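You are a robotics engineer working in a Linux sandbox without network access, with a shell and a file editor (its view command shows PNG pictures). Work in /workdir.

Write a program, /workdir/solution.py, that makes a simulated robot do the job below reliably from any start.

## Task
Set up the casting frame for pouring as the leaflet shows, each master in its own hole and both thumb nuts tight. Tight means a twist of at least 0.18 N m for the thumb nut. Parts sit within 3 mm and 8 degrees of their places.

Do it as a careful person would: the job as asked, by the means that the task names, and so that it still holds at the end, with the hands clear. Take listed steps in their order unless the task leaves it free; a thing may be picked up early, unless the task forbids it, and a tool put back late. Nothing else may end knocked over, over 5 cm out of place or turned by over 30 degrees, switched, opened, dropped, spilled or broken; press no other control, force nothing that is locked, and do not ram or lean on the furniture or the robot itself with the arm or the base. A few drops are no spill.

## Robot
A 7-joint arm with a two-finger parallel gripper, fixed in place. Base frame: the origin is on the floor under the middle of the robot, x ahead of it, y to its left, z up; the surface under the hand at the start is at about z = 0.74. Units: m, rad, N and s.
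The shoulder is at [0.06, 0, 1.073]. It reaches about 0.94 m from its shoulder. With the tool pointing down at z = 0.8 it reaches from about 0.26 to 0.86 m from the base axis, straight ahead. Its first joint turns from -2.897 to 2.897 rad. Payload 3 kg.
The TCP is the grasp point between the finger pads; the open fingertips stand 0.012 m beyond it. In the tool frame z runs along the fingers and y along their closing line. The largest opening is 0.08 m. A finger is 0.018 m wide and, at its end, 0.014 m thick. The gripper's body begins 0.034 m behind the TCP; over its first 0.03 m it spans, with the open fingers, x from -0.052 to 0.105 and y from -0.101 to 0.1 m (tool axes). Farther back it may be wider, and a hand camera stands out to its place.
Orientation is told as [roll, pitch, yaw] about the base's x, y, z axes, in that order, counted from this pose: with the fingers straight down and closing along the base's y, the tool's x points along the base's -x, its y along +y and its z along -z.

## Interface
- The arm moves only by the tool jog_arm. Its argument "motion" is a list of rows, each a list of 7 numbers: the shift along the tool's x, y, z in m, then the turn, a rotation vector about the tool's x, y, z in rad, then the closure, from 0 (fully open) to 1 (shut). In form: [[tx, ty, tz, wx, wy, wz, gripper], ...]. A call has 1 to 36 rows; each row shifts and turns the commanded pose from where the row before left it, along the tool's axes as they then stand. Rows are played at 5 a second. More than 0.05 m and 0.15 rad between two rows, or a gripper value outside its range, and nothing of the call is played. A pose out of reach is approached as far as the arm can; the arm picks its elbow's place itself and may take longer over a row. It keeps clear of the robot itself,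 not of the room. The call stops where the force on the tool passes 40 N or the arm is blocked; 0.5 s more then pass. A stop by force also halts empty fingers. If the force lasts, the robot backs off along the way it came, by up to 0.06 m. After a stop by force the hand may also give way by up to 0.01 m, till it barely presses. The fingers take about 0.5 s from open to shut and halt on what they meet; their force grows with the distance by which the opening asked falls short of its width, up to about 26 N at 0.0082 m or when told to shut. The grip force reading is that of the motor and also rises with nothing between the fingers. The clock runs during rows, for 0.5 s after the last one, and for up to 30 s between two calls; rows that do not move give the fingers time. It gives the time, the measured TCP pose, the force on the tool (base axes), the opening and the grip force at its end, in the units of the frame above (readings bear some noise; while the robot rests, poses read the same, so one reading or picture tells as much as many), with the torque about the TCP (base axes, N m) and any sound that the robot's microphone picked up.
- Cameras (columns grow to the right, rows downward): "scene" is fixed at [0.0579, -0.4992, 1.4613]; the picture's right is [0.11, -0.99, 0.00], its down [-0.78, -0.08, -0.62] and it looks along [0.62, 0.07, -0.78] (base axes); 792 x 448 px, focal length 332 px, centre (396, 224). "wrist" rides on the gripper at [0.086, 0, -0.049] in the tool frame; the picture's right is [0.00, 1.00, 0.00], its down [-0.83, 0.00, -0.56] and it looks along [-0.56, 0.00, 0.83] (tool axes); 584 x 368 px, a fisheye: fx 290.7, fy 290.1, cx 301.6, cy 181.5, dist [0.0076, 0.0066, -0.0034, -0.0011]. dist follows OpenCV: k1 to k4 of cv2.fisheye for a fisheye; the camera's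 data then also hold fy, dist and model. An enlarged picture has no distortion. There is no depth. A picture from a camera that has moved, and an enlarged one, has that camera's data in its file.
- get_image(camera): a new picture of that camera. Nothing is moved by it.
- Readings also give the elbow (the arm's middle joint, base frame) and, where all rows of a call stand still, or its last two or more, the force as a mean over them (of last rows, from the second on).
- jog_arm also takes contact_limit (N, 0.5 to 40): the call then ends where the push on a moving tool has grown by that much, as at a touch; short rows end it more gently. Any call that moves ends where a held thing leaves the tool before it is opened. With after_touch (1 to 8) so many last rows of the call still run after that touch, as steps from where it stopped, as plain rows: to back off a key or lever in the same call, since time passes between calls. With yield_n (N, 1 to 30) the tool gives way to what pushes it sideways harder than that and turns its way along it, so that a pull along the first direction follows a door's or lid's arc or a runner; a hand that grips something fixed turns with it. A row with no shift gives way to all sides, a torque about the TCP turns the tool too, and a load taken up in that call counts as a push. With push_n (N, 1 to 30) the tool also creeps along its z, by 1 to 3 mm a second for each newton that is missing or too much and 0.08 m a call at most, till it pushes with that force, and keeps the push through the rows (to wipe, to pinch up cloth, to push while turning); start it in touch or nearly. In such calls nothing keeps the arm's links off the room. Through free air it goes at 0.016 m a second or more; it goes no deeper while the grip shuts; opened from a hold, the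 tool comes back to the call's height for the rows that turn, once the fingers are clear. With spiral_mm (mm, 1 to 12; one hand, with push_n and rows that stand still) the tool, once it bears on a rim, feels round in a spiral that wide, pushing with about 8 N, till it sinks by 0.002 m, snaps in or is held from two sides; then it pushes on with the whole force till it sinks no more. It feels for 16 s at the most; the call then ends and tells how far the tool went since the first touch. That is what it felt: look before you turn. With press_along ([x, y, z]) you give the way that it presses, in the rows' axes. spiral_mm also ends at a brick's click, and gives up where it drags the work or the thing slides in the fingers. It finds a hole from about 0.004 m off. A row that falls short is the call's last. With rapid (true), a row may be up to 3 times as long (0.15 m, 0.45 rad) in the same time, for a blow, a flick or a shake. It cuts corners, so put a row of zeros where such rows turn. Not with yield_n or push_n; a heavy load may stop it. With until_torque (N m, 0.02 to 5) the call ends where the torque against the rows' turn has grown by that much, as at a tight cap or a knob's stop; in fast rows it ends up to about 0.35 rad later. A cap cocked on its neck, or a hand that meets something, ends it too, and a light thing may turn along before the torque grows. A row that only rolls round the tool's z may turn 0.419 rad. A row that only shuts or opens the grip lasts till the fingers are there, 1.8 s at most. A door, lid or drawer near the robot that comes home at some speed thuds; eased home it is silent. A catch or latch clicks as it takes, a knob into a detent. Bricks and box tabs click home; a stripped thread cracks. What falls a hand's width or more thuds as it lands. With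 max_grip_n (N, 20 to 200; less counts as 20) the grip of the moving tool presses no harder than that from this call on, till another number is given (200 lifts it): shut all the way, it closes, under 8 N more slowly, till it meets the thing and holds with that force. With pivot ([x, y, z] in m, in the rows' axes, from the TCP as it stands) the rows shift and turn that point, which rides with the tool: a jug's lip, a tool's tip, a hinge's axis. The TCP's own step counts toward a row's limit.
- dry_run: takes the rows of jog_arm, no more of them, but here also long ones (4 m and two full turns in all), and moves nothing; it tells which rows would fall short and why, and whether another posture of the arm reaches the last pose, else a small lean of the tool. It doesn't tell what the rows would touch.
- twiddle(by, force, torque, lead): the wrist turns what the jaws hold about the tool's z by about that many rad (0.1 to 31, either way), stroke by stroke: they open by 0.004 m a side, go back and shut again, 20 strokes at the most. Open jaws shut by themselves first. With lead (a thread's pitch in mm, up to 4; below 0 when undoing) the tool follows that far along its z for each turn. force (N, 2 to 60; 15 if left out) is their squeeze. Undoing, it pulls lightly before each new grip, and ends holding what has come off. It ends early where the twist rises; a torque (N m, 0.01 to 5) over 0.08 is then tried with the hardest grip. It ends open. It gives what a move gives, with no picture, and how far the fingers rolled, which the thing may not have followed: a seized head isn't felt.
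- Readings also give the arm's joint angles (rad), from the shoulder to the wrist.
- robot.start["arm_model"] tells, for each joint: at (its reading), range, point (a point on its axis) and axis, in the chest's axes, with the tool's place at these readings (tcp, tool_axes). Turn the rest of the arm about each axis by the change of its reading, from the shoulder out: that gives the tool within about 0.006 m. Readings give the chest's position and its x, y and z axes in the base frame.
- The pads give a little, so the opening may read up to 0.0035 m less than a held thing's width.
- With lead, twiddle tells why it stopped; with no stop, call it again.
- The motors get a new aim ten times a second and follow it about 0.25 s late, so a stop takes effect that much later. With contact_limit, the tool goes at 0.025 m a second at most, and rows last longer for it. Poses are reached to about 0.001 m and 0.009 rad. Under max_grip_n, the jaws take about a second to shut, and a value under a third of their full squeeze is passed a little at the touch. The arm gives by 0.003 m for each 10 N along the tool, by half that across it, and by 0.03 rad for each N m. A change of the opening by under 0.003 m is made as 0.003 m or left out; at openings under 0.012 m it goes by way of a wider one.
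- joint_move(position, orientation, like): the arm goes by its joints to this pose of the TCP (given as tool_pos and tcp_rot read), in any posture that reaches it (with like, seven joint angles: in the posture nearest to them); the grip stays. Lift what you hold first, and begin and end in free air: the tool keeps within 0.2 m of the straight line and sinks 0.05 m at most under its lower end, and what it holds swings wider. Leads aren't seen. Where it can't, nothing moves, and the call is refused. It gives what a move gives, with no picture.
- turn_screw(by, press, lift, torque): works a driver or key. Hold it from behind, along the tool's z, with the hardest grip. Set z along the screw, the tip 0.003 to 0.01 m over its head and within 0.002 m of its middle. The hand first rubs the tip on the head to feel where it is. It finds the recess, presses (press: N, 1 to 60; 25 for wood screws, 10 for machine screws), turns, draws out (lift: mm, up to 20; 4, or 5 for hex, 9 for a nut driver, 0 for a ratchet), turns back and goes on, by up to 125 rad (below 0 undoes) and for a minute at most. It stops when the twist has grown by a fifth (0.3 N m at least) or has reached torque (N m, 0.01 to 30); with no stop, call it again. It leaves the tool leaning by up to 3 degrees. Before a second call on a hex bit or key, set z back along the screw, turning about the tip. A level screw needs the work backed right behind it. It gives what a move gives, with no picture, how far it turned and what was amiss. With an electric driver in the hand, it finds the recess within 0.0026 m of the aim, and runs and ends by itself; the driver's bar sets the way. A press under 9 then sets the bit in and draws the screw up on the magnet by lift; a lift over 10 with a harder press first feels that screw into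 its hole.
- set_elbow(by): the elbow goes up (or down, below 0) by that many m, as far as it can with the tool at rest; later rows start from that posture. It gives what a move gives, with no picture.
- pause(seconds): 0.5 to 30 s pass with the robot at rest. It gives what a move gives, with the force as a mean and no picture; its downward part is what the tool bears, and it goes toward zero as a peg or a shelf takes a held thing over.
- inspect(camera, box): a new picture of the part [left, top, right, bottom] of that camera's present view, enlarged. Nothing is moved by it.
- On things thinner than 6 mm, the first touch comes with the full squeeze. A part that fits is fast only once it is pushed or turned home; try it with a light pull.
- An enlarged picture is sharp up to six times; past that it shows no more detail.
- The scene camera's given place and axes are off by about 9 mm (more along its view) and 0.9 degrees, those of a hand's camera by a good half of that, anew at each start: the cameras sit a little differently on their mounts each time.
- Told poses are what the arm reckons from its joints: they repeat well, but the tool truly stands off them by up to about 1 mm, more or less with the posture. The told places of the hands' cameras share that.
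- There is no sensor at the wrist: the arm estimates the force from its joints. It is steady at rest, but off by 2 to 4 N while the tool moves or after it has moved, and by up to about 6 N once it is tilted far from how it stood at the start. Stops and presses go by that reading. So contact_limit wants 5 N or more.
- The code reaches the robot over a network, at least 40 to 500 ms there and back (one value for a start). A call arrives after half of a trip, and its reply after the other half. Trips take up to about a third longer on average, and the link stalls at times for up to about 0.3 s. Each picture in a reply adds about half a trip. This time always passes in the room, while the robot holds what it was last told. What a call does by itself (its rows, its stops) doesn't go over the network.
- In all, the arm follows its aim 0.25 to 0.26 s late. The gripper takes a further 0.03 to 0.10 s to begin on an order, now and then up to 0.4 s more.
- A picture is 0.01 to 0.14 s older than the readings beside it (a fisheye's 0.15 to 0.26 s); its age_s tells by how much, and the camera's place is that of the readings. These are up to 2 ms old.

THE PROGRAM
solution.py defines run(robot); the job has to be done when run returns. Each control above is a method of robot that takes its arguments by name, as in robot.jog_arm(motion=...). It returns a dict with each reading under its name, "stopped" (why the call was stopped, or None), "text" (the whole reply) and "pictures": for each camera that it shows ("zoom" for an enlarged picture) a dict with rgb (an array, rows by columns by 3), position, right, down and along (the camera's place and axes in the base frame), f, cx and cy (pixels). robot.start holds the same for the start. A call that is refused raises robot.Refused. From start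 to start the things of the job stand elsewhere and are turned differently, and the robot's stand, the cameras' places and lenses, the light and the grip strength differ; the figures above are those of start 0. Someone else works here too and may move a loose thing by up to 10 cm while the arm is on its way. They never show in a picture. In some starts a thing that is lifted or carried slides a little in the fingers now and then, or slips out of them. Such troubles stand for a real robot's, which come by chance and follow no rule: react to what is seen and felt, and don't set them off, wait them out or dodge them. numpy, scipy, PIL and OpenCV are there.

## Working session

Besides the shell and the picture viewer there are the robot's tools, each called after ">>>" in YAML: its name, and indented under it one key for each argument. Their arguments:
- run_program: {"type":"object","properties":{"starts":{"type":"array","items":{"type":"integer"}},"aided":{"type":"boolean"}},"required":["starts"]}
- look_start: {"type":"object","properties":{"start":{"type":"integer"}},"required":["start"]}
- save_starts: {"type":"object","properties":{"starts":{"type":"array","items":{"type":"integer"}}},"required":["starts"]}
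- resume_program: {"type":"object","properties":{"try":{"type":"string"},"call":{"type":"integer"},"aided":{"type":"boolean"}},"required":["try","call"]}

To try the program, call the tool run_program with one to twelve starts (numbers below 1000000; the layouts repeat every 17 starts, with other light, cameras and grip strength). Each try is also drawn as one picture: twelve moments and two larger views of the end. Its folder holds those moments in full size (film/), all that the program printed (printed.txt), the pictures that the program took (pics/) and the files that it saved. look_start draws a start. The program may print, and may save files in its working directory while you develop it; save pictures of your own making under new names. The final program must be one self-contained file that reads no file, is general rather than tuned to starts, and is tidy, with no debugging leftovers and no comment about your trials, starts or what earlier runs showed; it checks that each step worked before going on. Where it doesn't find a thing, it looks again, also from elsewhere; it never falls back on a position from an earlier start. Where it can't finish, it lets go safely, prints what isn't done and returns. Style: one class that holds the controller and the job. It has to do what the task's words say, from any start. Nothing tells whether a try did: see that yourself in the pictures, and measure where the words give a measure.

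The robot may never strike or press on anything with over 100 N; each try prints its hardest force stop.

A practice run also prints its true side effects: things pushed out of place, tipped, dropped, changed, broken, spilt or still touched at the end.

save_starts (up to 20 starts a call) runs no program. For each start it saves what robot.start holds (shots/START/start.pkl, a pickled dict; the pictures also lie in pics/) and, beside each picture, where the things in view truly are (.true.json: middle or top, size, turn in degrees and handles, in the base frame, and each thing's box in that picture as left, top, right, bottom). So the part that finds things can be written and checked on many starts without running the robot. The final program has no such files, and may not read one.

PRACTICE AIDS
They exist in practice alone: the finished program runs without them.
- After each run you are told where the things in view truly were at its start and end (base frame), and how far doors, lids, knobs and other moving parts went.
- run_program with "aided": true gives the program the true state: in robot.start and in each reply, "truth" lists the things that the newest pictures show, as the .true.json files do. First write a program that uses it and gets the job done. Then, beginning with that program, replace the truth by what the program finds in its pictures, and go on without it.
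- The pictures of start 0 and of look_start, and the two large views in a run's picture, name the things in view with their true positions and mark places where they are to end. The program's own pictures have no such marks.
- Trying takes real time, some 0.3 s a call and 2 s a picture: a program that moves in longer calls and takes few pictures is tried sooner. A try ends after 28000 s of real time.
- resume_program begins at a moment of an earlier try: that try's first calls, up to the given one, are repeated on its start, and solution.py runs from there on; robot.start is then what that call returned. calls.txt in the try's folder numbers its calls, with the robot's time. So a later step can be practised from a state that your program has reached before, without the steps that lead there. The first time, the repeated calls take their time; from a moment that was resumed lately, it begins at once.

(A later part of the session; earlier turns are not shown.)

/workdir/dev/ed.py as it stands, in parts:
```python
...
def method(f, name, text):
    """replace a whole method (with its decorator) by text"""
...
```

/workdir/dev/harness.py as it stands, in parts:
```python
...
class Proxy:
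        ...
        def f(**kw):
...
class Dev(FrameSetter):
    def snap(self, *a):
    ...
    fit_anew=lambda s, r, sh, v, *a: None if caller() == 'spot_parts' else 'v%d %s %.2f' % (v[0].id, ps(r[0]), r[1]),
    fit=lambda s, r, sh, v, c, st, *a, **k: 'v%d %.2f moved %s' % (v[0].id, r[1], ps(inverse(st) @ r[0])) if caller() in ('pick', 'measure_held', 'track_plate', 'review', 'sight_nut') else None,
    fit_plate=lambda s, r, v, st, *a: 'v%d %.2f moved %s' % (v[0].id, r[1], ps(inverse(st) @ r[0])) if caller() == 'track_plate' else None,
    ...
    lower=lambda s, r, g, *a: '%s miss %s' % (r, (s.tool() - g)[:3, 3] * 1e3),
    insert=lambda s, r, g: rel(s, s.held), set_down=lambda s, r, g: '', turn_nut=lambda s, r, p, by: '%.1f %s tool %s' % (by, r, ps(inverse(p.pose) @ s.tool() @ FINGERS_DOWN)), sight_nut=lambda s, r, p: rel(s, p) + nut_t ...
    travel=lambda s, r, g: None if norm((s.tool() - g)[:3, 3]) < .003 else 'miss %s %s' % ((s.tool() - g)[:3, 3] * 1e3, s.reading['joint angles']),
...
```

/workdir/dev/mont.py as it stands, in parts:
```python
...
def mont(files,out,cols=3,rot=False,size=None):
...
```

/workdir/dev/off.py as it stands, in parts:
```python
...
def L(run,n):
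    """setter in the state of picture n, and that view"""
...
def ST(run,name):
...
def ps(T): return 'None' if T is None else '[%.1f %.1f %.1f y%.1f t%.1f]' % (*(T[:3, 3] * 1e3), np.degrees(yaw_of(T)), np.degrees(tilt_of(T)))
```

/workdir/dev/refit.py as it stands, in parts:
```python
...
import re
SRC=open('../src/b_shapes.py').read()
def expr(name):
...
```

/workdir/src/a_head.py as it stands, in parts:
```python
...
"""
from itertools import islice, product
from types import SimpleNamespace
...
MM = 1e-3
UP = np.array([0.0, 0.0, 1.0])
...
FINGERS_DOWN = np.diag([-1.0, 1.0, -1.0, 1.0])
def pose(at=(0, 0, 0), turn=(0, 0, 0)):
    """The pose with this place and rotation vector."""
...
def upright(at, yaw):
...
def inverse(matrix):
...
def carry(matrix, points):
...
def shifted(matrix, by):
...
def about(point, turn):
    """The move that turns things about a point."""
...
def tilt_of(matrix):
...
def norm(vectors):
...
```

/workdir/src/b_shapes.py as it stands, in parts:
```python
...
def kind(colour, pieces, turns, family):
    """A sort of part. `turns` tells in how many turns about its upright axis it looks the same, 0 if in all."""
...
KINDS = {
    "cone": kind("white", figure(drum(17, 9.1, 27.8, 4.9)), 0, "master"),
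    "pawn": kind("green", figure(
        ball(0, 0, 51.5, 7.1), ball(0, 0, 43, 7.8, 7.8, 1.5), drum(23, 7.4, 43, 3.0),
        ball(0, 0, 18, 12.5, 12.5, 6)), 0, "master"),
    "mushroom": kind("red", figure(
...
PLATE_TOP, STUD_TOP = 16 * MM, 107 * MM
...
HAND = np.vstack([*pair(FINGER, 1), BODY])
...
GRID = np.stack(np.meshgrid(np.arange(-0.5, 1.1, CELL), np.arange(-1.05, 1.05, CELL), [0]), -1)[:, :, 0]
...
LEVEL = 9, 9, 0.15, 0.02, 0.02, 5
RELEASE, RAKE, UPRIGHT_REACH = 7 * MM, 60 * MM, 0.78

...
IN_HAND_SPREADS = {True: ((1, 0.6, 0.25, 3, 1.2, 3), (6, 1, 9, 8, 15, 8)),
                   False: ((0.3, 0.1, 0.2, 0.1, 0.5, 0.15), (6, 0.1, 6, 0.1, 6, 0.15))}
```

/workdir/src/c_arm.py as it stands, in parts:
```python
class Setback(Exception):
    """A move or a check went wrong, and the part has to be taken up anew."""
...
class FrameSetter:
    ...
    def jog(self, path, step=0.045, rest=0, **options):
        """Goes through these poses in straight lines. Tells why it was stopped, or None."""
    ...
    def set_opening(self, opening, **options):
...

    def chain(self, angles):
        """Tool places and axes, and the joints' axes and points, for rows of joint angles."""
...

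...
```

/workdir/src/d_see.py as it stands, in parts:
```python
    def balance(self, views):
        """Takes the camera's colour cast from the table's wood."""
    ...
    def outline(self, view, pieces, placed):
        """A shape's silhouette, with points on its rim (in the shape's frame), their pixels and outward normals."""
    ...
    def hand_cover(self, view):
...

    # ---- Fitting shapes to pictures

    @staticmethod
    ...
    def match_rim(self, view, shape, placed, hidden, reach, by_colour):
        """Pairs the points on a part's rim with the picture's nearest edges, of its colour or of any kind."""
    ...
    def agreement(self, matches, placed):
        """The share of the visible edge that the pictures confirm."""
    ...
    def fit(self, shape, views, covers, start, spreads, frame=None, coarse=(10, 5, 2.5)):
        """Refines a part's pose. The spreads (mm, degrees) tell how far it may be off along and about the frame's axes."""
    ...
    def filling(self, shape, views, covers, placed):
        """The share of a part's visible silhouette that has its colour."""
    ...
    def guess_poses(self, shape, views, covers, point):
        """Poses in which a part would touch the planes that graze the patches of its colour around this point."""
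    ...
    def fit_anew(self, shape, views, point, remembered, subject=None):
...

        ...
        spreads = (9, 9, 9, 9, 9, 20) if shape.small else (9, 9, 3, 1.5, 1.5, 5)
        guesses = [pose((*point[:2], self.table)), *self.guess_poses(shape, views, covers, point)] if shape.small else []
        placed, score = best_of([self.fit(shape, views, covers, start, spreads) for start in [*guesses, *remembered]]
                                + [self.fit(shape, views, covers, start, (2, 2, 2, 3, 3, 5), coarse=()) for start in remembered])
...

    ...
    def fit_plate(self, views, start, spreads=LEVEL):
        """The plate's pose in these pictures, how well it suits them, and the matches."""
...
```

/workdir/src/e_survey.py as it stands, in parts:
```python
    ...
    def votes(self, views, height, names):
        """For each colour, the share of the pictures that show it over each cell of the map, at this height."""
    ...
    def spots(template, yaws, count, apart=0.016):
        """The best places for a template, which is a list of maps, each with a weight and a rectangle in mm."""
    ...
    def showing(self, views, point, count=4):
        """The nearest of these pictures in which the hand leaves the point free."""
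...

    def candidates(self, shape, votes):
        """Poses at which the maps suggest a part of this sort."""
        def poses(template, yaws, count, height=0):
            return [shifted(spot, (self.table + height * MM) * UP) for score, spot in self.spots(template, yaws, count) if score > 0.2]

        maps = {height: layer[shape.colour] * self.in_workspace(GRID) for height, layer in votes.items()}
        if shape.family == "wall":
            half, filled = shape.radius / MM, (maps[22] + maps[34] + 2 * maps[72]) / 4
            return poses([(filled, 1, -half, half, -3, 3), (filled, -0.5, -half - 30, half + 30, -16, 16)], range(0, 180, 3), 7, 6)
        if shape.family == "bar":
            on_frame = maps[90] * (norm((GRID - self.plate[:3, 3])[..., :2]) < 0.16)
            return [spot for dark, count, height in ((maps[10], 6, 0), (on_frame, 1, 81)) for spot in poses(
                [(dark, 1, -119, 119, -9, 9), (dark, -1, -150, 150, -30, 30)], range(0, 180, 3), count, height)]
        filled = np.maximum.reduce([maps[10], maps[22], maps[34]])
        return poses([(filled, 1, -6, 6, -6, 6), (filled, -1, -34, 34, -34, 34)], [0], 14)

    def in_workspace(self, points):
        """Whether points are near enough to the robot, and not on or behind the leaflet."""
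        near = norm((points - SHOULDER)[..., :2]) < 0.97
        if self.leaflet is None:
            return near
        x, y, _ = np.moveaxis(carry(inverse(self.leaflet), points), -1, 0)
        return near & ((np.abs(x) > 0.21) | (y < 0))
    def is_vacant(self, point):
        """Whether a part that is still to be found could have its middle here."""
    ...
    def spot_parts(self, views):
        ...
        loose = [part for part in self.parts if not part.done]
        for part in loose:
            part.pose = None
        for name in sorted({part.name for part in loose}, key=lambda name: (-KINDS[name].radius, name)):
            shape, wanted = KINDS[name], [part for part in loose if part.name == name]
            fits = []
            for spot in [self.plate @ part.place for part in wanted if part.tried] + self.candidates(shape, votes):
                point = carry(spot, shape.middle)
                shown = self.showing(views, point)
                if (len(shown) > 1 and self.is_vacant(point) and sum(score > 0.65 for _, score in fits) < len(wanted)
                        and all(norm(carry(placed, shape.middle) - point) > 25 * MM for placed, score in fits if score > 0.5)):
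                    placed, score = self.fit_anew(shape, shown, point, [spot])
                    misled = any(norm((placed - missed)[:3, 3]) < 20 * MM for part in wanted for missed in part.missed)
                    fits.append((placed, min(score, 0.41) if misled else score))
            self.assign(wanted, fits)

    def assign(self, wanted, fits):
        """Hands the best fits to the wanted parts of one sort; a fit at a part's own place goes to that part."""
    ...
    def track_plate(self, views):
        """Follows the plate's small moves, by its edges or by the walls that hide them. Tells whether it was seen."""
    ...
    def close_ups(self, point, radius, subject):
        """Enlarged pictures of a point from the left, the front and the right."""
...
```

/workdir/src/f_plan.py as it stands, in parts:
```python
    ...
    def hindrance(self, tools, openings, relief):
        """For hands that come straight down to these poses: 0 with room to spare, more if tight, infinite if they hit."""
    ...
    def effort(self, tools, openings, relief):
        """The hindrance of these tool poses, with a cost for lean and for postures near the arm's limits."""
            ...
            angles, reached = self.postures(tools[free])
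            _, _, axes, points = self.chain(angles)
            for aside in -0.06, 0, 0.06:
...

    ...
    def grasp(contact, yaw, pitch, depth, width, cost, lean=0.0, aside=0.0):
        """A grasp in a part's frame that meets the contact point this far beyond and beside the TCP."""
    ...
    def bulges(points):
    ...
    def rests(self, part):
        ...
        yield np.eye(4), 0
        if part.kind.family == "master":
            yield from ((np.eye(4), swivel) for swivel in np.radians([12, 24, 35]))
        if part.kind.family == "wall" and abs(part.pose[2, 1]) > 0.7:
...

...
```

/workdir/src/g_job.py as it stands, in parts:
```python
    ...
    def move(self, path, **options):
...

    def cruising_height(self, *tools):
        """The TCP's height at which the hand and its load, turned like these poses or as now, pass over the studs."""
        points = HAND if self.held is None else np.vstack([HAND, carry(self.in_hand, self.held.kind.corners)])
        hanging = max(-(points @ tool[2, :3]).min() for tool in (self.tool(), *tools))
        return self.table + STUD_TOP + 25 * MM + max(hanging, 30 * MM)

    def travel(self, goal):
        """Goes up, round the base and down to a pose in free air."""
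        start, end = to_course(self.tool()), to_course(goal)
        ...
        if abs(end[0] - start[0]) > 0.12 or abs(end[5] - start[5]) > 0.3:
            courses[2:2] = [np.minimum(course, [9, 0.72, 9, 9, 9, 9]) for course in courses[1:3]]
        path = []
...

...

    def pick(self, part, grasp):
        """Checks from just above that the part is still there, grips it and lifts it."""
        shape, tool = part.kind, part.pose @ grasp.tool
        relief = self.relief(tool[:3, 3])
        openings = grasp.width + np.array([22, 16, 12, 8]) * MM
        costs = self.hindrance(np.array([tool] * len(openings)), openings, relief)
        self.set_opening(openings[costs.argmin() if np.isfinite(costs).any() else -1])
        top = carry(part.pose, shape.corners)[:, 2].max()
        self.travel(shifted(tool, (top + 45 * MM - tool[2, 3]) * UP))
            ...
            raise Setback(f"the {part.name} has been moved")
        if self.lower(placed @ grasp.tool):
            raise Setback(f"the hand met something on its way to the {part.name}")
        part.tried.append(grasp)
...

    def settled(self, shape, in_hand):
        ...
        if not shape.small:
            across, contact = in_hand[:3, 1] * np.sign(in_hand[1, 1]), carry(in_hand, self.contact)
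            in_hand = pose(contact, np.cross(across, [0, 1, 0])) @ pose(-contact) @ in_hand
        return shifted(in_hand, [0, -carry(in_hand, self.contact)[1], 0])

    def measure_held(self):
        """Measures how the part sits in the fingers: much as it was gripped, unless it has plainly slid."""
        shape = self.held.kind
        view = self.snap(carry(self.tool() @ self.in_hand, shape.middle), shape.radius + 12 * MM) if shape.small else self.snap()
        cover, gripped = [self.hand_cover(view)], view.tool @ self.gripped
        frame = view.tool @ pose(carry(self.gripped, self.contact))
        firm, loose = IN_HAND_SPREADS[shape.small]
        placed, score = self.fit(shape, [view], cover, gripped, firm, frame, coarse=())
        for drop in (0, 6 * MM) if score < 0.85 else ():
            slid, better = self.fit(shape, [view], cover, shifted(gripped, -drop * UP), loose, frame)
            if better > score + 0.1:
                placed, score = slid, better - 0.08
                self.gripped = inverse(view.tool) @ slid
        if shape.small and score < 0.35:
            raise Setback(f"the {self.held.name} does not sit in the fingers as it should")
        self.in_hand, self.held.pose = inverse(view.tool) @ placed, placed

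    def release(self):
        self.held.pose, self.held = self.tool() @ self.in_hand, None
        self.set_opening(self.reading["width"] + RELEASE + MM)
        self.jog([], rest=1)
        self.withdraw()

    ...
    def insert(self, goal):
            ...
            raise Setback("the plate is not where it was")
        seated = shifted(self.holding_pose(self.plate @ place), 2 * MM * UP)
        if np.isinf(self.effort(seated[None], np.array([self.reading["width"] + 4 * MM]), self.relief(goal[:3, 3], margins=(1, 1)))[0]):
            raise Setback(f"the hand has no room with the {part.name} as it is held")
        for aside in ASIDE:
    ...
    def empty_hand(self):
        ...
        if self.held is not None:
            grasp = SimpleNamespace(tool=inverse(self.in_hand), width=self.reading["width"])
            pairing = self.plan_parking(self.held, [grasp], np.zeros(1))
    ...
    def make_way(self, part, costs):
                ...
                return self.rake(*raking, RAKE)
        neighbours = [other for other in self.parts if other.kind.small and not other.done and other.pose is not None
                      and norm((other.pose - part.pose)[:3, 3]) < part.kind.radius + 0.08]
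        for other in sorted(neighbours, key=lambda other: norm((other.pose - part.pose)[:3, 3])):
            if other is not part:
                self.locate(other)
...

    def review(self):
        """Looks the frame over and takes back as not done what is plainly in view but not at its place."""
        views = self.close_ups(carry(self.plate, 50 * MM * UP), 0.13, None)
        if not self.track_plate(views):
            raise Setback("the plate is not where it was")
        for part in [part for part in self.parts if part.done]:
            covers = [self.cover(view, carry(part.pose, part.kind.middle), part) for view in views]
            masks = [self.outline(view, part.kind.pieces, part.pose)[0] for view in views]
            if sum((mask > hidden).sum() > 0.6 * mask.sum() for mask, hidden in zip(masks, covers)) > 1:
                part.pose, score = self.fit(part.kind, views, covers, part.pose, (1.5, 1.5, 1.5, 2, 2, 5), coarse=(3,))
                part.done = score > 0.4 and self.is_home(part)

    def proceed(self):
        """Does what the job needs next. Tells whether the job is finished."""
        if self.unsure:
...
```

```bash
cd /workdir && python3 - <<'E'
import sys; sys.path.insert(0,'/workdir/dev'); from ed import *
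sub('f_plan.py','''        if part.kind.family == "master":
            yield from''','''        if part.kind.small:
            yield from''')
# ---- moving
method('g_job.py','cruising_height','''
    def cruising_height(self, *tools):
        """The TCP's height at which the hand and its load, turned like these poses or as now, pass over studs and parts."""
        points = HAND if self.held is None else np.vstack([HAND, carry(self.in_hand, self.held.kind.corners)])
        hanging = max(-(points @ tool[2, :3]).min() for tool in (self.tool(), *tools))
        tops = [carry(part.pose, part.kind.corners)[:, 2].max() for part in self.parts if part.pose is not None and part is not self.held]
        return max([self.table + STUD_TOP, *tops]) + 25 * MM + max(hanging, 30 * MM)
''')
sub('g_job.py','''            courses[2:2] = [np.minimum(course, [9, 0.72, 9, 9, 9, 9]) for course in courses[1:3]]''',
'''            courses[2:2] = [np.minimum(course, [9, 0.72 - 0.2 * np.sin(max(course[4], 0)), 9, 9, 9, 9]) for course in courses[1:3]]''')
sub('g_job.py','''    def pick(self, part, grasp):
        """Checks from just above that the part is still there, grips it and lifts it."""
        shape, tool = part.kind, part.pose @ grasp.tool
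        relief = self.relief(tool[:3, 3])
        openings = grasp.width + np.array([22, 16, 12, 8]) * MM
        costs = self.hindrance(np.array([tool] * len(openings)), openings, relief)
        self.set_opening(openings[costs.argmin() if np.isfinite(costs).any() else -1])
''','''    def open_around(self, tool, width):
        """Opens the fingers beyond a width, as far as there is room at this pose."""
        openings = np.minimum(width + np.array([22, 16, 12, 8]) * MM, 0.08)
        costs = self.hindrance(np.array([tool] * len(openings)), openings, self.relief(tool[:3, 3]))
        self.set_opening(openings[costs.argmin() if np.isfinite(costs).any() else -1])

    def pick(self, part, grasp):
        """Checks from just above that the part is still there, grips it and lifts it."""
        shape, tool = part.kind, part.pose @ grasp.tool
        self.open_around(tool, grasp.width)
''')
sub('g_job.py','''        if self.lower(placed @ grasp.tool):
            raise''','''        if self.lower(placed @ grasp.tool) and (self.tool() - placed @ grasp.tool)[2, 3] > 2 * MM:
            raise''')
sub('g_job.py','''            across, contact = in_hand[:3, 1] * np.sign(in_hand[1, 1]), carry(in_hand, self.contact)
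            in_hand = pose(contact, np.cross(across, [0, 1, 0])) @ pose(-contact) @ in_hand
''','''            across = in_hand[:3, np.abs(in_hand[1, :3]).argmax()]
            in_hand = about(carry(in_hand, self.contact), np.cross(across, [0, np.sign(across[1]), 0])) @ in_hand
''')
method('g_job.py','measure_held','''
    def measure_held(self):
        """Measures how the part sits in the fingers: much as it was gripped, unless it has plainly slid."""
        part, shape = self.held, self.held.kind
        point = carry(self.tool() @ self.in_hand, shape.middle)
        view = self.snap(point, shape.radius + 12 * MM) if shape.small else self.snap()
        cover, gripped = self.cover(view, point, part), view.tool @ self.gripped
        if shape.small and self.share_in_view(view, cover, part) < 0.5 * self.share_in_view(view, self.hand_cover(view), part):
            return
        frame = view.tool @ pose(carry(self.gripped, self.contact))
        firm, loose = IN_HAND_SPREADS[shape.small]
        placed, score = self.fit(shape, [view], [cover], gripped, firm, frame, coarse=())
        for drop in (0, 6 * MM) if score < 0.85 else ():
            slid, better = self.fit(shape, [view], [cover], shifted(gripped, -drop * UP), loose, frame)
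            if better > score + 0.1:
                placed, score = slid, better - 0.08
                self.gripped = inverse(view.tool) @ slid
        if shape.small and score < 0.35:
            raise Setback(f"the {part.name} does not sit in the fingers as it should")
        self.in_hand, part.pose = inverse(view.tool) @ placed, placed
''')
sub('d_see.py','''    # ---- Fitting shapes to pictures
''','''    def share_in_view(self, view, hidden, part):
        mask = self.outline(view, part.kind.pieces, part.pose)[0]
        return (mask > hidden).sum() / max(mask.sum(), 1)

    # ---- Fitting shapes to pictures
''')
sub('g_job.py','''        self.set_opening(self.reading["width"] + RELEASE + MM)
        self.jog([], rest=1)''','''        self.open_around(self.tool(), self.reading["width"])
        self.jog([], rest=1)''')
method('g_job.py','set_down','''
    def has_room(self, tool):
        """Whether the hand, as wide open as its load lets it be, fits at this pose."""
        relief = self.relief(tool[:3, 3], margins=(1, 1))
        return np.isfinite(self.effort(shifted(tool, 2 * MM * UP)[None], np.array([self.reading["width"] + 4 * MM]), relief)[0])

    def set_down(self, goal):
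        """Puts the held part on the table."""
        self.travel(shifted(goal @ inverse(self.in_hand), 30 * MM * UP))
        self.measure_held()
        tool = goal @ inverse(self.in_hand)
        if not self.has_room(tool):
            raise Setback(f"the hand has no room with the {self.held.name} as it is held")
        if not self.lower(shifted(tool, 3 * MM * UP)):
            self.jog([shifted(tool, -4 * MM * UP)], step=0.7 * MM, contact_limit=5)
        if self.held.kind.small and 0.1 < tilt_of(goal) < 0.7:
            self.stand_up()
        self.release()

    def stand_up(self):
        """Presses the held part, which leans, on the table and draws it upright: it swivels between the pads."""
        tool, corners = self.tool(), self.held.kind.corners
        angle = np.arctan2(tool[2, 0], tool[2, 2]) - np.arctan2(self.in_hand[0, 2], self.in_hand[2, 2])
        leaning = tool @ self.in_hand
        self.in_hand = about(carry(self.in_hand, self.contact), (0, angle, 0)) @ self.in_hand
        standing = tool @ self.in_hand
        draw = (leaning - standing)[:3, 3]
        draw[2] = carry(leaning, corners)[:, 2].min() - carry(standing, corners)[:, 2].min()
        pressed = shifted(tool, -PRESS * UP)
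        self.move([pressed, shifted(pressed, draw), shifted(tool, draw)], step=MM, rest=1)
''')
sub('g_job.py','''        seated = shifted(self.holding_pose(self.plate @ place), 2 * MM * UP)
        if np.isinf(self.effort(seated[None], np.array([self.reading["width"] + 4 * MM]), self.relief(goal[:3, 3], margins=(1, 1)))[0]):
''','''        if not self.has_room(self.holding_pose(self.plate @ place)):
''')
sub('b_shapes.py','RELEASE, RAKE, UPRIGHT_REACH = 7 * MM, 60 * MM, 0.78','RELEASE, PRESS, RAKE, UPRIGHT_REACH = 7 * MM, 2 * MM, 60 * MM, 0.78')
sub('g_job.py','''grasp = SimpleNamespace(tool=inverse(self.in_hand), width=self.reading["width"])''','''grasp = SimpleNamespace(tool=inverse(self.in_hand), contact=self.contact, width=self.reading["width"] + 2 * MM)''')
sub('g_job.py','''        neighbours = [other for other in self.parts if other.kind.small and not other.done and other.pose is not None
                      and norm((other.pose - part.pose)[:3, 3]) < part.kind.radius + 0.08]
        for other in sorted(neighbours, key=lambda other: norm((other.pose - part.pose)[:3, 3])):
''','''        neighbours = [other for other in self.parts if other.kind.small and not other.done and other.pose is not None
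                      and other is not part and norm((other.pose - part.pose)[:3, 3]) < part.kind.radius + 0.08]
        for other in [part, *sorted(neighbours, key=lambda other: norm((other.pose - part.pose)[:3, 3]))]:
''')
method('g_job.py','review','''
    def review(self):
        """Looks the frame over and takes back as not done what is plainly in view but not at its place."""
        views = self.close_ups(carry(self.plate, 50 * MM * UP), 0.13, None)
        if not self.track_plate(views):
            raise Setback("the plate is not where it was")
        boxed = any(part.done and part.name == "short wall" for part in self.parts)
        for part in [part for part in self.parts if part.done and not (boxed and part.kind.family == "master")]:
            covers = [self.cover(view, carry(part.pose, part.kind.middle), part) for view in views]
            if sum(self.share_in_view(view, hidden, part) > 0.6 for view, hidden in zip(views, covers)) > 1:
                placed, score = self.fit(part.kind, views, covers, part.pose, (1.5, 1.5, 1.5, 2, 2, 2), coarse=(3,))
                part.pose = placed if score > 0.4 else part.pose
                part.done = score > 0.4 and self.is_home(part)
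''')
# ---- flat walls
method('e_survey.py','candidates','''
    def candidates(self, shape, votes):
        """Poses at which the maps suggest a part of this sort."""
        def poses(template, yaws, count, height=0):
            return [shifted(spot, (self.table + height * MM) * UP) for score, spot in self.spots(template, yaws, count) if score > 0.2]

        maps = {height: layer[shape.colour] * self.in_workspace(GRID) for height, layer in votes.items()}
        half, yaws = shape.radius / MM, range(0, 180, 3)
        if shape.family == "wall":
            if cv2.erode(maps[0] * maps[10], np.ones((9, 9))).max() > 0.5:
                for spot in poses([(maps[10], 1, -half, half, -36, 36), (maps[10], -1, -half - 30, half + 30, -66, 66)], yaws, 2, 3):
                    yield spot @ pose(turn=(np.pi / 2, 0, 0)) @ pose(-shape.middle)
            filled = (maps[22] + maps[34] + 2 * maps[72]) / 4
            yield from poses([(filled, 1, -half, half, -3, 3), (filled, -0.5, -half - 30, half + 30, -16, 16)], yaws, 7, 6)
        elif shape.family == "bar":
            on_frame = maps[90] * (norm((GRID - self.plate[:3, 3])[..., :2]) < 0.16)
            for dark, count, height in (maps[10], 6, 0), (on_frame, 1, 81):
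                yield from poses([(dark, 1, -half, half, -9, 9), (dark, -1, -150, 150, -30, 30)], yaws, count, height)
        else:
            filled = np.maximum.reduce([maps[10], maps[22], maps[34]])
            yield from poses([(filled, 1, -6, 6, -6, 6), (filled, -1, -34, 34, -34, 34)], [0], 14)
''')
sub('e_survey.py','''        for part in loose:
            part.pose = None
''','''        last_seen = [(part.name, part.pose) for part in loose if part.pose is not None]
        for part in loose:
            part.pose = None
''')
sub('e_survey.py','''            for spot in [self.plate @ part.place for part in wanted if part.tried] + self.candidates(shape, votes):
                point = carry(spot, shape.middle)
                shown = self.showing(views, point)
                if (len(shown) > 1 and self.is_vacant(point) and sum(score > 0.65 for _, score in fits) < len(wanted)
                        and all(norm(carry(placed, shape.middle) - point) > 25 * MM for placed, score in fits if score > 0.5)):
''','''            expected = [self.plate @ part.place for part in wanted if part.tried] + [seen for sort, seen in last_seen if sort == name]
            for spot in chain(expected, self.candidates(shape, votes)):
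                point = carry(spot, shape.middle)
                shown = self.showing(views, point)
                if len(shown) > 1 and self.is_vacant(point) and all(
                        norm(carry(placed, shape.middle) - point) > 25 * MM for placed, score in fits if score > 0.6):
''')
sub('e_survey.py','''                    fits.append((placed, min(score, 0.41) if misled else score))
''','''                    fits.append((placed, min(score, 0.41) if misled else score))
                if sum(score > 0.65 for _, score in fits) == len(wanted):
                    break
''')
sub('a_head.py','from itertools import islice, product','from itertools import chain, islice, product')
sub('c_arm.py','def chain(self, angles):','def links(self, angles):')
sub('c_arm.py','self.chain(','self.links(')
sub('f_plan.py','self.chain(','self.links(')
sub('d_see.py','''        guesses = [pose((*point[:2], self.table)), *self.guess_poses(shape, views, covers, point)] if shape.small else []
''','''        if shape.small:
            guesses = [pose((*point[:2], self.table)), *self.guess_poses(shape, views, covers, point)]
        else:
            guesses = [start @ about(shape.middle, (np.pi, 0, 0)) for start in remembered if tilt_of(start) > 0.5]
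''')
E
grep -n "chain" src/*.py dev/harness.py dev/off.py | head; ./build.sh dev; cat dev/t22.py; cat dev/t15.py
```

```text
src/a_head.py:6:from itertools import chain, islice, product
src/e_survey.py:131:            for spot in chain(expected, self.candidates(shape, votes)):
1774 solution.py
# survey offline: t22.py run[:first picture] ...
from off import *
ims=[]; TAG=os.environ.get("TAG","survey")
for a in sys.argv[1:]:
    run,_,n0=a.partition(':'); fs=sorted(glob.glob(f'../runs/{run}/v_*_{TAG}.pkl')); ids=[int(f.split('_')[-2]) for f in fs]; ids=[i for i in ids if i>=int(n0 or 0)][:10]
    s,_=L(run,ids[-1]); vs=[L(run,i)[1] for i in ids]; s.held=None; s.balance(vs); t0=time.time(); before=s.plate
    if os.environ.get('MOVE'): s.move_plate(shifted(before,[.05,-.06,0])@upright((0,0,0),.2))
    s.follow_plate(vs); print(a,'plate',ps(inverse(before)@s.plate)); s.spot_parts(vs)
    T={(t['name'],tuple(t['centre'])):t for v in vs for t in v.truth or []}.values(); out=[]
    for p in s.parts:
        if p.done: continue
        if p.pose is None: out.append(p.name+' MISSING'); continue
        c=carry(p.pose,p.kind.middle); ts=[t for t in T if kindname(t)==p.name]
        if ts:
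            t=min(ts,key=lambda t:norm(t['centre']-c)); d=norm(t['centre']-c)*1e3; dt=abs(np.degrees(tilt_of(p.pose))-t['tilt'])
            if d>4 or dt>8: out.append('%s off %.0f tilt %.0f'%(p.name,d,dt))
    print('  %.0fs'%(time.time()-t0),out)
    im=np.dstack([s.raised*255,s.bare*110,s.in_workspace(GRID)*70]).astype(np.uint8)[90:435,150:380]; ims.append(cv2.resize(im.transpose(1,0,2)[::-1,::-1],None,fx=2,fy=2,interpolation=0))
mont(ims,'../m.png',3,False,None)
from off import *
import json
def load(k):
    class R: start=pickle.load(open(f'../shots/{k}/start.pkl','rb'))
    s=FrameSetter(R); T={}
    for f in glob.glob(f'../shots/{k}/pics/*.true.json'):
        d=json.load(open(f)); d=d if isinstance(d,list) else d.get('things',d)
        for t in d: T[(t['name'],tuple(t['centre']))]=t
    T=list(T.values()); s.plate=tpose([t for t in T if 'plate' in t['name']][0])
    for p in s.parts:
        t=[t for t in T if kindname(t)==p.name][0]; T.remove(t); p.pose=tpose(t)
        if t['tilt']>5: p.pose=upright((*t['centre'][:2],.7525),k)@pose(turn=(1.5,0,0))@pose(-p.kind.middle)
    s.raised=np.zeros(GRID.shape[:2],bool); s.bare=(np.abs(carry(inverse(s.plate),GRID)[...,:2])>[.125,.075]).any(-1)&(np.abs(wrap(np.arctan2(GRID[...,1],GRID[...,0]-.06)-polar(s.plate[:3,3])[0]))<.8)
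    return s
G={}
for k in map(int,sys.argv[1:]):
    s=load(k); s.known_grasps=G; out=[]; t0=time.time()
    for p in s.parts:
        if os.environ.get('ONLY') and os.environ['ONLY'] not in p.name: p.pose=s.plate@p.place; continue
        txt=p.name[:5]
        for i in range(5):
            c=s.grasp_costs(p); r=s.plan_placing(p,c); direct=r is not None
            if not direct and p.kind.small: r=s.plan_parking(p,s.grasps(p),c)
            if not direct and p.kind.family=='bar':
                r=s.plan_raking(p)
                if r:
                    x=carry(inverse(p.pose),r[0][:3,3])[0]; txt+=' R%.0f/%.0f/%.0f'%(x*1e3,np.degrees(np.arccos(-r[0][2,2])),norm(r[1])*1e3); x-=np.clip(x,-.044,.044); sd=np.sign(r[1]@p.pose[:3,1]); d=norm(r[1])-.005
                    p.pose=p.pose@upright((0,sd*d/(1+(x/.065)**2),0),sd*d*x/(x*x+.065**2)); continue
            if r is None: txt+=' FAIL'; p.pose=s.plate@p.place; break
            g,goal=r
            tool=goal@g.tool; h=s.hindrance(tool[None],np.array([g.width+RELEASE]),s.relief(goal[:3,3],p))[0]
            txt+=' %s%.0f/%.0f/%.0f%s'%('' if direct else 'P',g.tool[2 if p.kind.family in('master','nut') else 0,3]*1e3,np.degrees(np.arccos(min(1,-g.tool[2,2]))),g.width*1e3,'*'*int(2*h)); p.pose=goal
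            if direct: break
        out.append(txt)
    print(k,'%.0fs'%(time.time()-t0),' | '.join(out))
print({k:len(v) for k,v in G.items()})
```

```bash
cd /workdir/dev && (timeout 570 python3 t15.py 0 1 2 3 4 5 6 7 8 9 10 11 12 13 14 15 16 > t15.txt 2>&1 &); timeout 570 python3 t22.py 012_start1 012_start16 012_start2 012_start4 012_start7 012_start8 016_start3:46 016_start1:200 2>&1 | cut -c1-200; cat t15.txt | cut -c1-330
```

```text
Traceback (most recent call last):
  File "/workdir/dev/t22.py", line 6, in <module>
    s,_=L(run,ids[-1]); vs=[L(run,i)[1] for i in ids]; s.held=None; s.balance(vs); t0=time.time(); before=s.plate
              ~~~^^^^
IndexError: list index out of range
```

```bash
cd /workdir/dev && ls ../runs/012_start1 | head -30 | tr '\n' ' '; TAG=survey; for r in 012_start1 012_start2 012_start8; do ls ../runs/$r | sed 's/v_[0-9]*_//' | sort | uniq -c | tr '\n' ' '; echo; done
```

```text
calls.txt film film.png log.txt pics printed.txt solution.py start.pkl v_001_findplate.pkl v_002_findplate.pkl v_003_findplate.pkl v_004_findplate.pkl v_005_findplate.pkl v_006_findplate.pkl v_007_findplate.pkl v_008_findplate.pkl v_009_findplate.pkl v_010_findplate.pkl v_011_findplate.pkl v_012_findplate.pkl v_013_findplate.pkl v_014_findplate.pkl v_015_findplate.pkl v_016_findplate.pkl v_017_findplate.pkl v_018_findplate.pkl v_019_findplate.pkl v_020_findplate.pkl v_021_findplate.pkl v_022_findplate.pkl       1 calls.txt       1 film       1 film.png      34 findplate.pkl       1 log.txt       1 pics       1 printed.txt       1 solution.py       1 start.pkl 
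      1 calls.txt       1 film       1 film.png      18 findplate.pkl       1 log.txt       1 pics       1 printed.txt       1 solution.py       1 start.pkl 
      1 calls.txt       1 film       1 film.png      14 findplate.pkl       1 log.txt       1 pics       1 printed.txt       1 solution.py       1 start.pkl 
```

```bash
cd /workdir/dev && timeout 570 python3 t22.py 016_start0 016_start1 016_start2 016_start3 016_start3:46 016_start1:200 015_start0 013_start3 2>&1 | cut -c1-200; cat t15.txt | cut -c1-330
```

```text
016_start0 plate [-0.1 -1.3 -0.0 y0.2 t0.0]
  19s []
016_start1 plate [0.9 -0.7 -0.0 y-0.2 t0.0]
  20s ['thumb nut off 4 tilt 22']
016_start2 plate [-1.4 0.1 -0.0 y0.0 t0.0]
  23s []
016_start3 plate [1.8 -0.6 0.0 y-0.3 t0.0]
  60s ['cone off 2 tilt 27', 'rabbit off 5 tilt 25', 'long wall off 5 tilt 1', 'short wall off 10 tilt 2', 'clamp bar off 931 tilt 0']
016_start3:46 plate [0.5 -1.5 0.0 y-0.1 t0.0]
  49s ['penguin off 4 tilt 2', 'cone off 3 tilt 163', 'rabbit off 5 tilt 24', 'long wall off 5 tilt 1', 'short wall off 11 tilt 3']
016_start1:200 plate [0.2 -1.0 0.0 y-0.2 t0.0]
  5s ['thumb nut off 4 tilt 28']
015_start0 plate [-0.3 -0.8 -0.0 y0.3 t0.0]
  22s ['thumb nut off 2 tilt 27']
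013_start3 plate [1.2 -0.5 -0.0 y-0.1 t0.0]
  31s []
0 10s cone 20/0/20 | mushr 44/0/26 | pengu 53/12/20 | pawn 56/0/14 | cone 23/12/20* | rabbi 44/12/11 | owl 43/0/27 | cat 54/0/13 | long  -9/0/6 | long  9/0/6 | short -18/0/6** | short -18/0/6** | clamp 0/0/20 | thumb 17/0/30 | thumb 17/0/30
Traceback (most recent call last):
  File "/workdir/dev/t15.py", line 23, in <module>
    if not direct and p.kind.small: r=s.plan_parking(p,s.grasps(p),c)
                                      ~~~~~~~~~~~~~~^^^^^^^^^^^^^^^^^
  File "core", line 1257, in plan_parking
  File "core", line 1180, in parking_poses
  File "core", line 1165, in parking_spots
cv2.error: OpenCV(4.12.0) :-1: error: (-5:Bad argument) in function 'distanceTransform'
> Overload resolution failed:
>  - src data type = bool is not supported
>  - Expected Ptr<cv::UMat> for argument 'src'
```

```bash
cd /workdir/dev && sed -i 's/<.8)$/<.8); s.bare=np.uint8(s.bare)/' t15.py && cat > t32.py <<'E'
from off import *
s=ST('016_start0','00*_advance')
for name in sys.argv[1:]:
  sh=KINDS[name]; print(name)
  for yaw in range(0,180,15):
    B=s.bulges(carry(upright((0,0,0),-np.radians(yaw)),sh.skin)); print('  ',yaw,' '.join('z%.0f w%.0f c%.1f |'%(b[0][2]*1e3,b[1]*1e3,b[2]) for b in B))
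E
python3 t32.py penguin rabbit cat; cat t23.py; python3 t23.py 016_start3 0 "clamp bar" 2>&1 | tail
```

```text
penguin
   0 z11 w20 c0.4 | z8 w20 c0.5 | z44 w20 c6.5 | z18 w26 c3.7 |
   15 z18 w26 c0.9 | z11 w20 c0.5 | z8 w20 c0.5 | z45 w19 c6.8 |
   30 z19 w25 c1.9 | z11 w20 c0.4 | z8 w20 c0.5 |
   45 z43 w17 c1.6 | z21 w23 c1.7 | z11 w20 c0.4 | z8 w20 c0.4 | z15 w22 c6.8 |
   60 z11 w20 c0.7 | z8 w20 c0.7 | z18 w21 c5.3 |
   75 z25 w30 c2.1 | z14 w20 c0.7 | z11 w20 c0.6 | z8 w20 c0.5 | z17 w20 c5.2 |
   90 z25 w30 c0.7 | z15 w20 c0.6 | z13 w20 c0.4 | z10 w20 c0.4 |
   105 z26 w29 c2.1 | z14 w20 c0.6 | z11 w20 c0.5 | z8 w20 c0.6 |
   120 z13 w20 c0.6 | z10 w20 c0.5 | z17 w21 c5.3 |
   135 z20 w23 c1.5 | z11 w20 c0.5 | z8 w20 c0.6 | z15 w21 c6.9 |
   150 z11 w20 c0.5 | z8 w20 c0.6 | z19 w25 c5.0 |
   165 z18 w26 c1.0 | z11 w20 c0.7 | z8 w20 c0.6 | z44 w19 c6.7 |
rabbit
   0 z19 w25 c1.6 | z13 w20 c0.5 | z10 w20 c0.4 | z33 w21 c5.9 | z16 w23 c8.3 |
   15 z20 w25 c1.4 | z13 w20 c0.5 | z10 w20 c0.5 | z32 w20 c5.7 | z18 w25 c5.5 |
   30 z20 w24 c2.2 | z13 w20 c0.5 | z10 w20 c0.4 | z27 w20 c5.4 |
   45 z36 w12 c1.7 | z16 w20 c1.6 | z13 w20 c0.4 | z10 w20 c0.4 |
   60 z35 w11 c1.8 | z16 w20 c0.9 | z13 w20 c0.7 | z10 w20 c0.7 | z24 w17 c5.2 |
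   75 z24 w16 c1.7 | z15 w20 c0.7 | z11 w20 c0.6 | z8 w20 c0.5 |
   90 z35 w11 c1.0 | z25 w16 c0.8 | z16 w20 c0.6 | z13 w20 c0.4 | z10 w20 c0.4 |
   105 z35 w11 c1.2 | z24 w16 c1.5 | z15 w20 c0.6 | z11 w20 c0.5 | z8 w20 c0.6 |
   120 z16 w20 c1.0 | z12 w20 c0.5 | z10 w20 c0.5 | z37 w11 c5.6 | z24 w17 c5.1 |
   135 z37 w12 c1.8 | z16 w20 c1.6 | z13 w20 c0.5 | z10 w20 c0.5 |
   150 z13 w20 c0.5 | z10 w20 c0.5 | z38 w12 c5.7 | z19 w24 c6.1 |
   165 z20 w25 c1.3 | z13 w20 c0.7 | z10 w20 c0.6 | z34 w18 c5.4 |
cat
   0 z47 w12 c1.1 | z28 w21 c0.6 | z25 w21 c1.5 | z18 w23 c1.1 | z11 w20 c0.4 | z8 w20 c0.5 |
   15 z47 w12 c1.6 | z25 w22 c1.4 | z19 w23 c1.0 | z13 w20 c0.5 | z10 w20 c0.5 |
   30 z46 w12 c1.3 | z26 w21 c1.4 | z13 w20 c0.5 | z10 w20 c0.4 | z21 w23 c5.8 |
   45 z47 w13 c1.3 | z13 w20 c0.4 | z10 w20 c0.4 | z26 w20 c5.0 | z22 w24 c5.6 | z18 w23 c4.8 |
   60 z47 w13 c1.3 | z27 w19 c1.1 | z21 w24 c2.2 | z18 w23 c1.1 | z11 w20 c0.7 | z8 w20 c0.7 |
   75 z47 w13 c1.6 | z38 w13 c2.2 | z26 w18 c0.9 | z20 w23 c1.3 | z18 w23 c1.3 | z11 w20 c0.6 | z8 w20 c0.5 | z23 w21 c6.1 | z15 w22 c5.9 |
   90 z47 w14 c0.9 | z43 w13 c0.9 | z37 w13 c1.0 | z27 w18 c0.5 | z17 w24 c1.3 | z11 w20 c0.4 | z8 w20 c0.5 | z23 w22 c5.9 | z15 w23 c5.7 |
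   105 z47 w13 c1.4 | z38 w13 c1.2 | z28 w18 c0.9 | z18 w23 c1.4 | z11 w20 c0.5 | z8 w20 c0.6 | z22 w22 c5.4 | z15 w22 c5.0 |
   120 z46 w13 c1.3 | z26 w19 c1.2 | z18 w25 c1.9 | z11 w20 c0.5 | z8 w20 c0.5 | z15 w24 c6.0 |
   135 z47 w13 c1.3 | z28 w20 c1.9 | z18 w26 c0.8 | z11 w20 c0.5 | z8 w20 c0.6 | z25 w20 c5.2 | z15 w24 c5.6 |
   150 z47 w12 c1.5 | z26 w21 c1.4 | z18 w26 c1.9 | z11 w20 c0.5 | z8 w20 c0.6 | z15 w24 c5.9 |
   165 z47 w12 c1.3 | z26 w21 c1.1 | z11 w20 c0.7 | z8 w20 c0.6 | z18 w24 c5.2 |
from off import *
run,n0,name=sys.argv[1],int(sys.argv[2]),sys.argv[3]
ids=[i for i in [int(f.split('_')[-2]) for f in sorted(glob.glob(f'../runs/{run}/v_*_survey.pkl'))] if i>=n0][:10]; print(ids)
s,_=L(run,ids[-1]); vs=[L(run,i)[1] for i in ids]; s.balance(vs); s.held=None
votes={h:s.votes(vs,h*MM,{KINDS[name].colour}) for h in (0,10,16,22,34,72,90)}
print({t['name']:t['centre'] for v in vs for t in v.truth})
for p in s.parts:
    if not p.done: p.pose=None
K=KINDS[name]
for spot in s.candidates(K,votes):
    pt=carry(spot,K.middle); sh=s.showing(vs,pt); t0=time.time()
    T,sc=s.fit_anew(K,sh,pt,[spot]) if len(sh)>1 else (None,0)
    print(np.round(pt*1e3),len(sh),ps(T),'%.2f'%sc,'%.1fs'%(time.time()-t0))
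[9, 10, 11, 12, 13, 14, 15, 16, 17, 18]
{'casting plate': [0.615, -0.086, 0.794], 'locating cone': [0.679, -0.301, 0.754], 'owl master': [0.368, -0.259, 0.77], 'cat master': [0.795, -0.327, 0.768], 'rabbit master': [0.785, -0.168, 0.767], 'penguin master': [0.494, -0.25, 0.767], 'mushroom master': [0.799, -0.394, 0.765], 'pawn master': [0.46, -0.326, 0.769], 'long wall': [0.707, 0.186, 0.782], 'short wall': [0.611, 0.174, 0.782], 'clamp bar': [0.721, -0.35, 0.746], 'thumb nut': [0.764, -0.038, 0.747]}
[ 720. -346.  746.] 4 [720.6 -349.6 740.0 y74.1 t0.0] 0.51 0.1s
[ 552. -746.  746.] 3 [550.7 -749.9 743.1 y-0.3 t0.4] 0.38 0.0s
[624. 582. 746.] 2 [624.3 575.8 744.4 y0.9 t0.3] 0.52 0.0s
[440. 590. 746.] 1 None 0.00 0.0s
[ 688. -462.  746.] 4 [688.5 -462.6 739.9 y74.1 t0.0] 0.27 0.1s
[504. 574. 746.] 2 [500.7 580.8 739.9 y-0.4 t0.0] 0.39 0.0s
```

```bash
cd /workdir/dev && cat > t33.py <<'E'
from off import *
run,n0,name='016_start3',0,'clamp bar'
ids=[i for i in [int(f.split('_')[-2]) for f in sorted(glob.glob(f'../runs/{run}/v_*_survey.pkl'))] if i>=n0][:10]
s,_=L(run,ids[-1]); vs=[L(run,i)[1] for i in ids]; s.balance(vs); s.held=None
for p in s.parts: p.pose=None
K=KINDS[name]; ims=[]
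for T in upright((.7206,-.3496,.74),np.radians(74.1)), upright((.6243,.5758,.7444),np.radians(.9)):
    for v in s.showing(vs,carry(T,K.middle))[:3]:
        im=draw(s,v,K,T); ims.append(np.ascontiguousarray(im[::-1,::-1]))
        m=s.match_rim(v,K,T,s.hand_cover(v),.7*MM,False); print(m and s.agreement([m],T), s.filling(K,[v],[s.hand_cover(v)],T))
mont(ims,'../m.png',3,False,None)
E
python3 t33.py
```

```text
0.8665616786039234 0.8235294117647058
0.14570365529093668 0.7701949860724234
0.09601782024797229 0.7649168568633844
0.49655402402885995 0.8882331243083733
0.5307351875149835 0.48168789808917195
```

View /workdir/m.png

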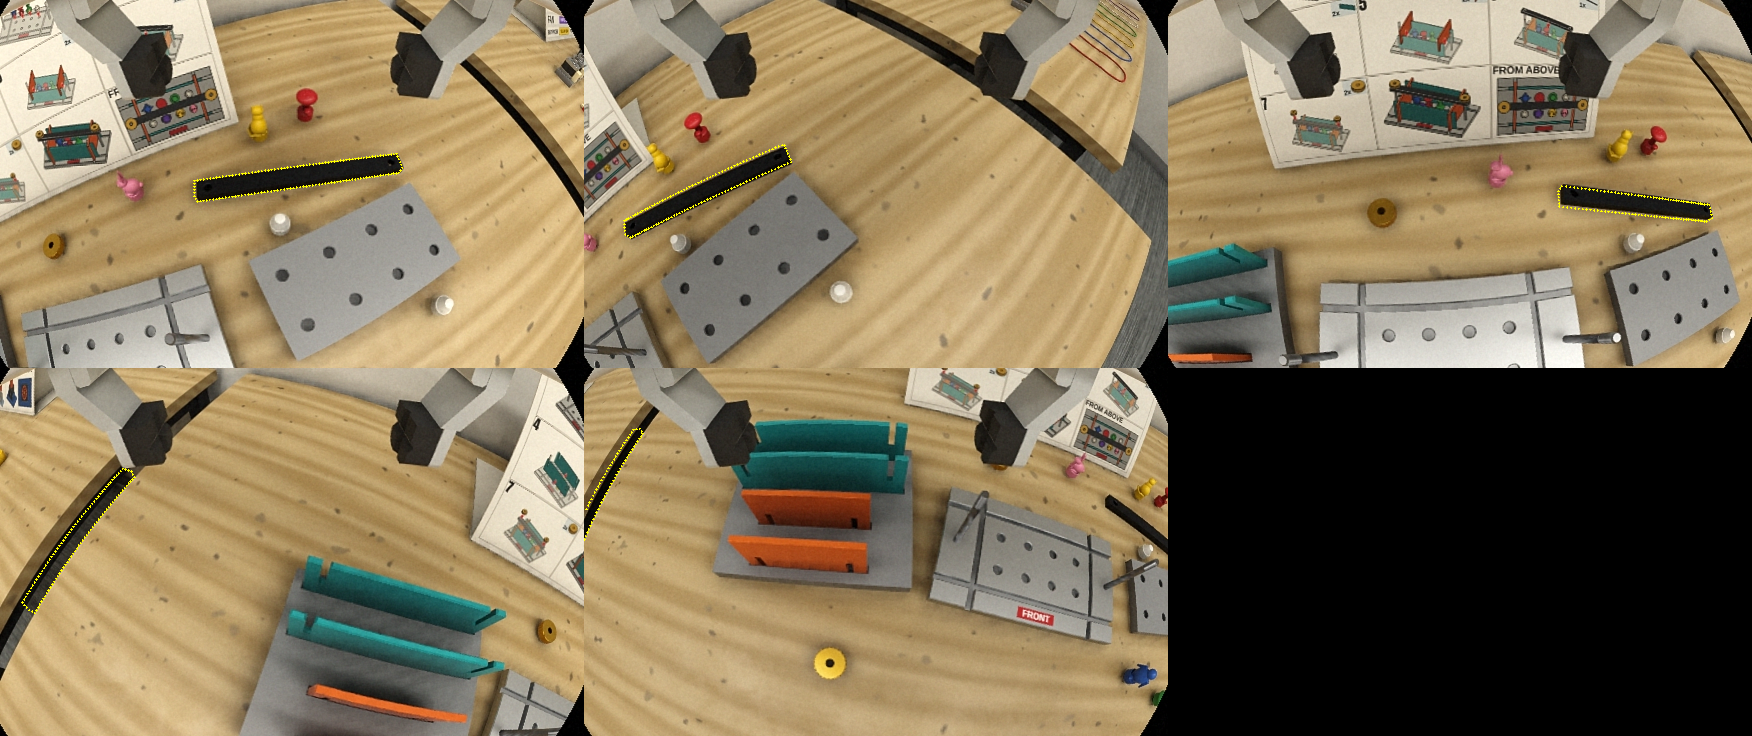

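```bash
cd /workdir && grep -H "calibrate" runs/01[356]*/log.txt | cut -c6-170; sed -n 1,8p runs/016_start3/log.txt | cut -c1-200; cd dev; cat > t34.py <<'E'
from off import *
for run in '016_start3','013_start3','015_start3':
    ids=[int(f.split('_')[-2]) for f in sorted(glob.glob(f'../runs/{run}/v_*_survey.pkl'))][:10]
    s,_=L(run,ids[-1]); vs=[L(run,i)[1] for i in ids]; s.balance(vs); s.held=None
    for p in s.parts: p.pose=None
    print(run)
    for v in vs:
        if v.truth and any('casting' in t['name'] for t in v.truth):
            P,a,_=s.fit_plate([v],s.plate); print('  ',v.id,'%.2f'%a,ps(inverse(s.plate)@P), ps(v.tool@FINGERS_DOWN))
E
python3 t34.py
```

```text
013_start0/log.txt:  25.7 #16  calibrate True n6 mount [ 5.4 -3.5 -1.3] [-7.9 -1.1  1.7] plate [638.4 -42.9 739.8 y-87.9 t0.0]
013_start3/log.txt:  28.7 #16  calibrate True n6 mount [-0.7  0.7  5.3] [-2.4  1.5 -2.3] plate [614.2 -87.2 739.6 y-95.0 t0.0]
015_start0/log.txt:  26.1 #16  calibrate True n6 mount [ 5.6 -3.6 -1.2] [-8.  -1.6  3.5] plate [638.4 -42.9 739.7 y-88.0 t0.0]
015_start3/log.txt:  29.4 #16  calibrate True n6 mount [-0.6  0.9  5.2] [-2.   1.5 -2. ] plate [614.3 -87.2 739.7 y-95.0 t0.0]
016_start0/log.txt:  27.1 #18  calibrate True n6 mount [ 5.5 -3.8 -0.8] [-8.1 -0.6 -0. ] plate [638.5 -42.9 739.2 y-87.8 t0.0]
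016_start1/log.txt:  33.1 #18  calibrate True n6 mount [-0.1 -3.6  0.3] [-1.5  0.2  4.5] plate [632.7 -96.0 739.5 y-99.0 t0.0]
016_start2/log.txt:  28.1 #16  calibrate True n5 mount [0.8 2.5 3.5] [-5.  -1.2  6.8] plate [754.6 -118.0 739.9 y0.1 t0.0]
016_start3/log.txt:  30.1 #18  calibrate True n6 mount [-1.5  0.9  5. ] [-2.3  4.6 -8.9] plate [614.3 -87.2 739.9 y-94.6 t0.0]
   1.7 #2  empty_hand 
  30.1 #18  calibrate True n6 mount [-1.5  0.9  5. ] [-2.3  4.6 -8.9] plate [614.3 -87.2 739.9 y-94.6 t0.0]
  60.8 #38  fit_plate v16 0.63 moved [1.8 -0.6 -0.0 y-0.3 t0.0]
  60.8 #38  spot_parts leaflet [839.7 -104.5 740.0 y-91.8 t0.0] missing []
  60.8 #38  ===== cone move 0 0 real 119
 101.5 #44  fit_anew v19 [524.8 -406.8 740.0 y15.3 t0.0] 0.84
 101.5 #44  plan_placing at [-0.   0.  23.1] pitch 0 w 19.8 goal [628.9 -144.4 749.9 y55.1 t0.0]
 107.0 #47  fit v22 0.94 moved [-0.4 -0.0 -0.0 y-0.0 t0.0]
016_start3
   9 0.84 [-2.2 -6.1 -0.0 y0.1 t0.0] [379.7 -383.3 970.1 y-50.3 t12.5]
   10 0.79 [-0.3 -3.4 -0.0 y0.1 t0.0] [495.4 -247.6 970.3 y-29.5 t12.7]
   11 0.70 [0.3 -1.4 -0.0 y0.0 t0.0] [554.6 -77.9 969.3 y-9.1 t12.7]
   12 0.74 [0.4 1.4 -0.0 y-0.0 t0.0] [549.3 101.2 970.1 y11.7 t12.3]
   13 0.82 [-1.0 3.4 -0.0 y0.0 t0.0] [482.2 267.4 969.8 y32.3 t12.9]
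   14 0.64 [2.2 4.9 -0.0 y0.8 t0.0] [655.8 283.6 970.0 y25.6 t5.5]
   15 0.70 [2.4 1.6 -0.0 y-0.2 t0.0] [712.7 94.7 970.8 y8.3 t5.8]
   16 0.69 [2.1 -1.0 -0.0 y-0.0 t0.0] [711.7 -102.7 970.1 y-9.2 t5.5]
   17 0.74 [2.2 -4.2 -0.0 y0.1 t0.0] [652.7 -291.2 970.2 y-25.7 t5.6]
   18 0.73 [0.1 -5.9 -0.0 y-0.7 t0.0] [539.6 -452.1 970.0 y-43.4 t5.9]
013_start3
015_start3
   9 0.85 [-0.8 -3.2 -0.0 y-0.0 t0.0] [380.1 -383.9 968.8 y-50.4 t12.6]
   10 0.79 [0.1 -2.2 -0.0 y-0.1 t0.0] [494.7 -245.9 969.7 y-29.8 t12.5]
   11 0.70 [0.6 -1.2 -0.0 y0.0 t0.0] [553.2 -77.8 970.1 y-8.8 t12.5]
   12 0.74 [-0.1 -0.4 -0.0 y-0.0 t0.0] [549.2 101.6 969.7 y11.7 t12.5]
   13 0.79 [-0.1 0.2 -0.0 y0.1 t0.0] [482.3 267.1 970.5 y32.4 t12.6]
   14 0.68 [1.4 -0.0 0.0 y-0.1 t0.0] [655.7 283.9 969.5 y25.7 t5.6]
   15 0.71 [1.7 0.4 -0.0 y0.1 t0.0] [712.4 94.0 969.6 y8.1 t5.9]
   16 0.66 [1.2 -0.8 -0.0 y0.3 t0.0] [712.5 -102.3 970.2 y-8.8 t5.5]
   17 0.76 [1.0 -2.2 -0.0 y0.1 t0.0] [651.9 -290.8 970.3 y-26.2 t5.6]
   18 0.78 [0.2 -4.3 -0.0 y-0.2 t0.0] [539.7 -452.5 969.3 y-43.3 t5.7]
```

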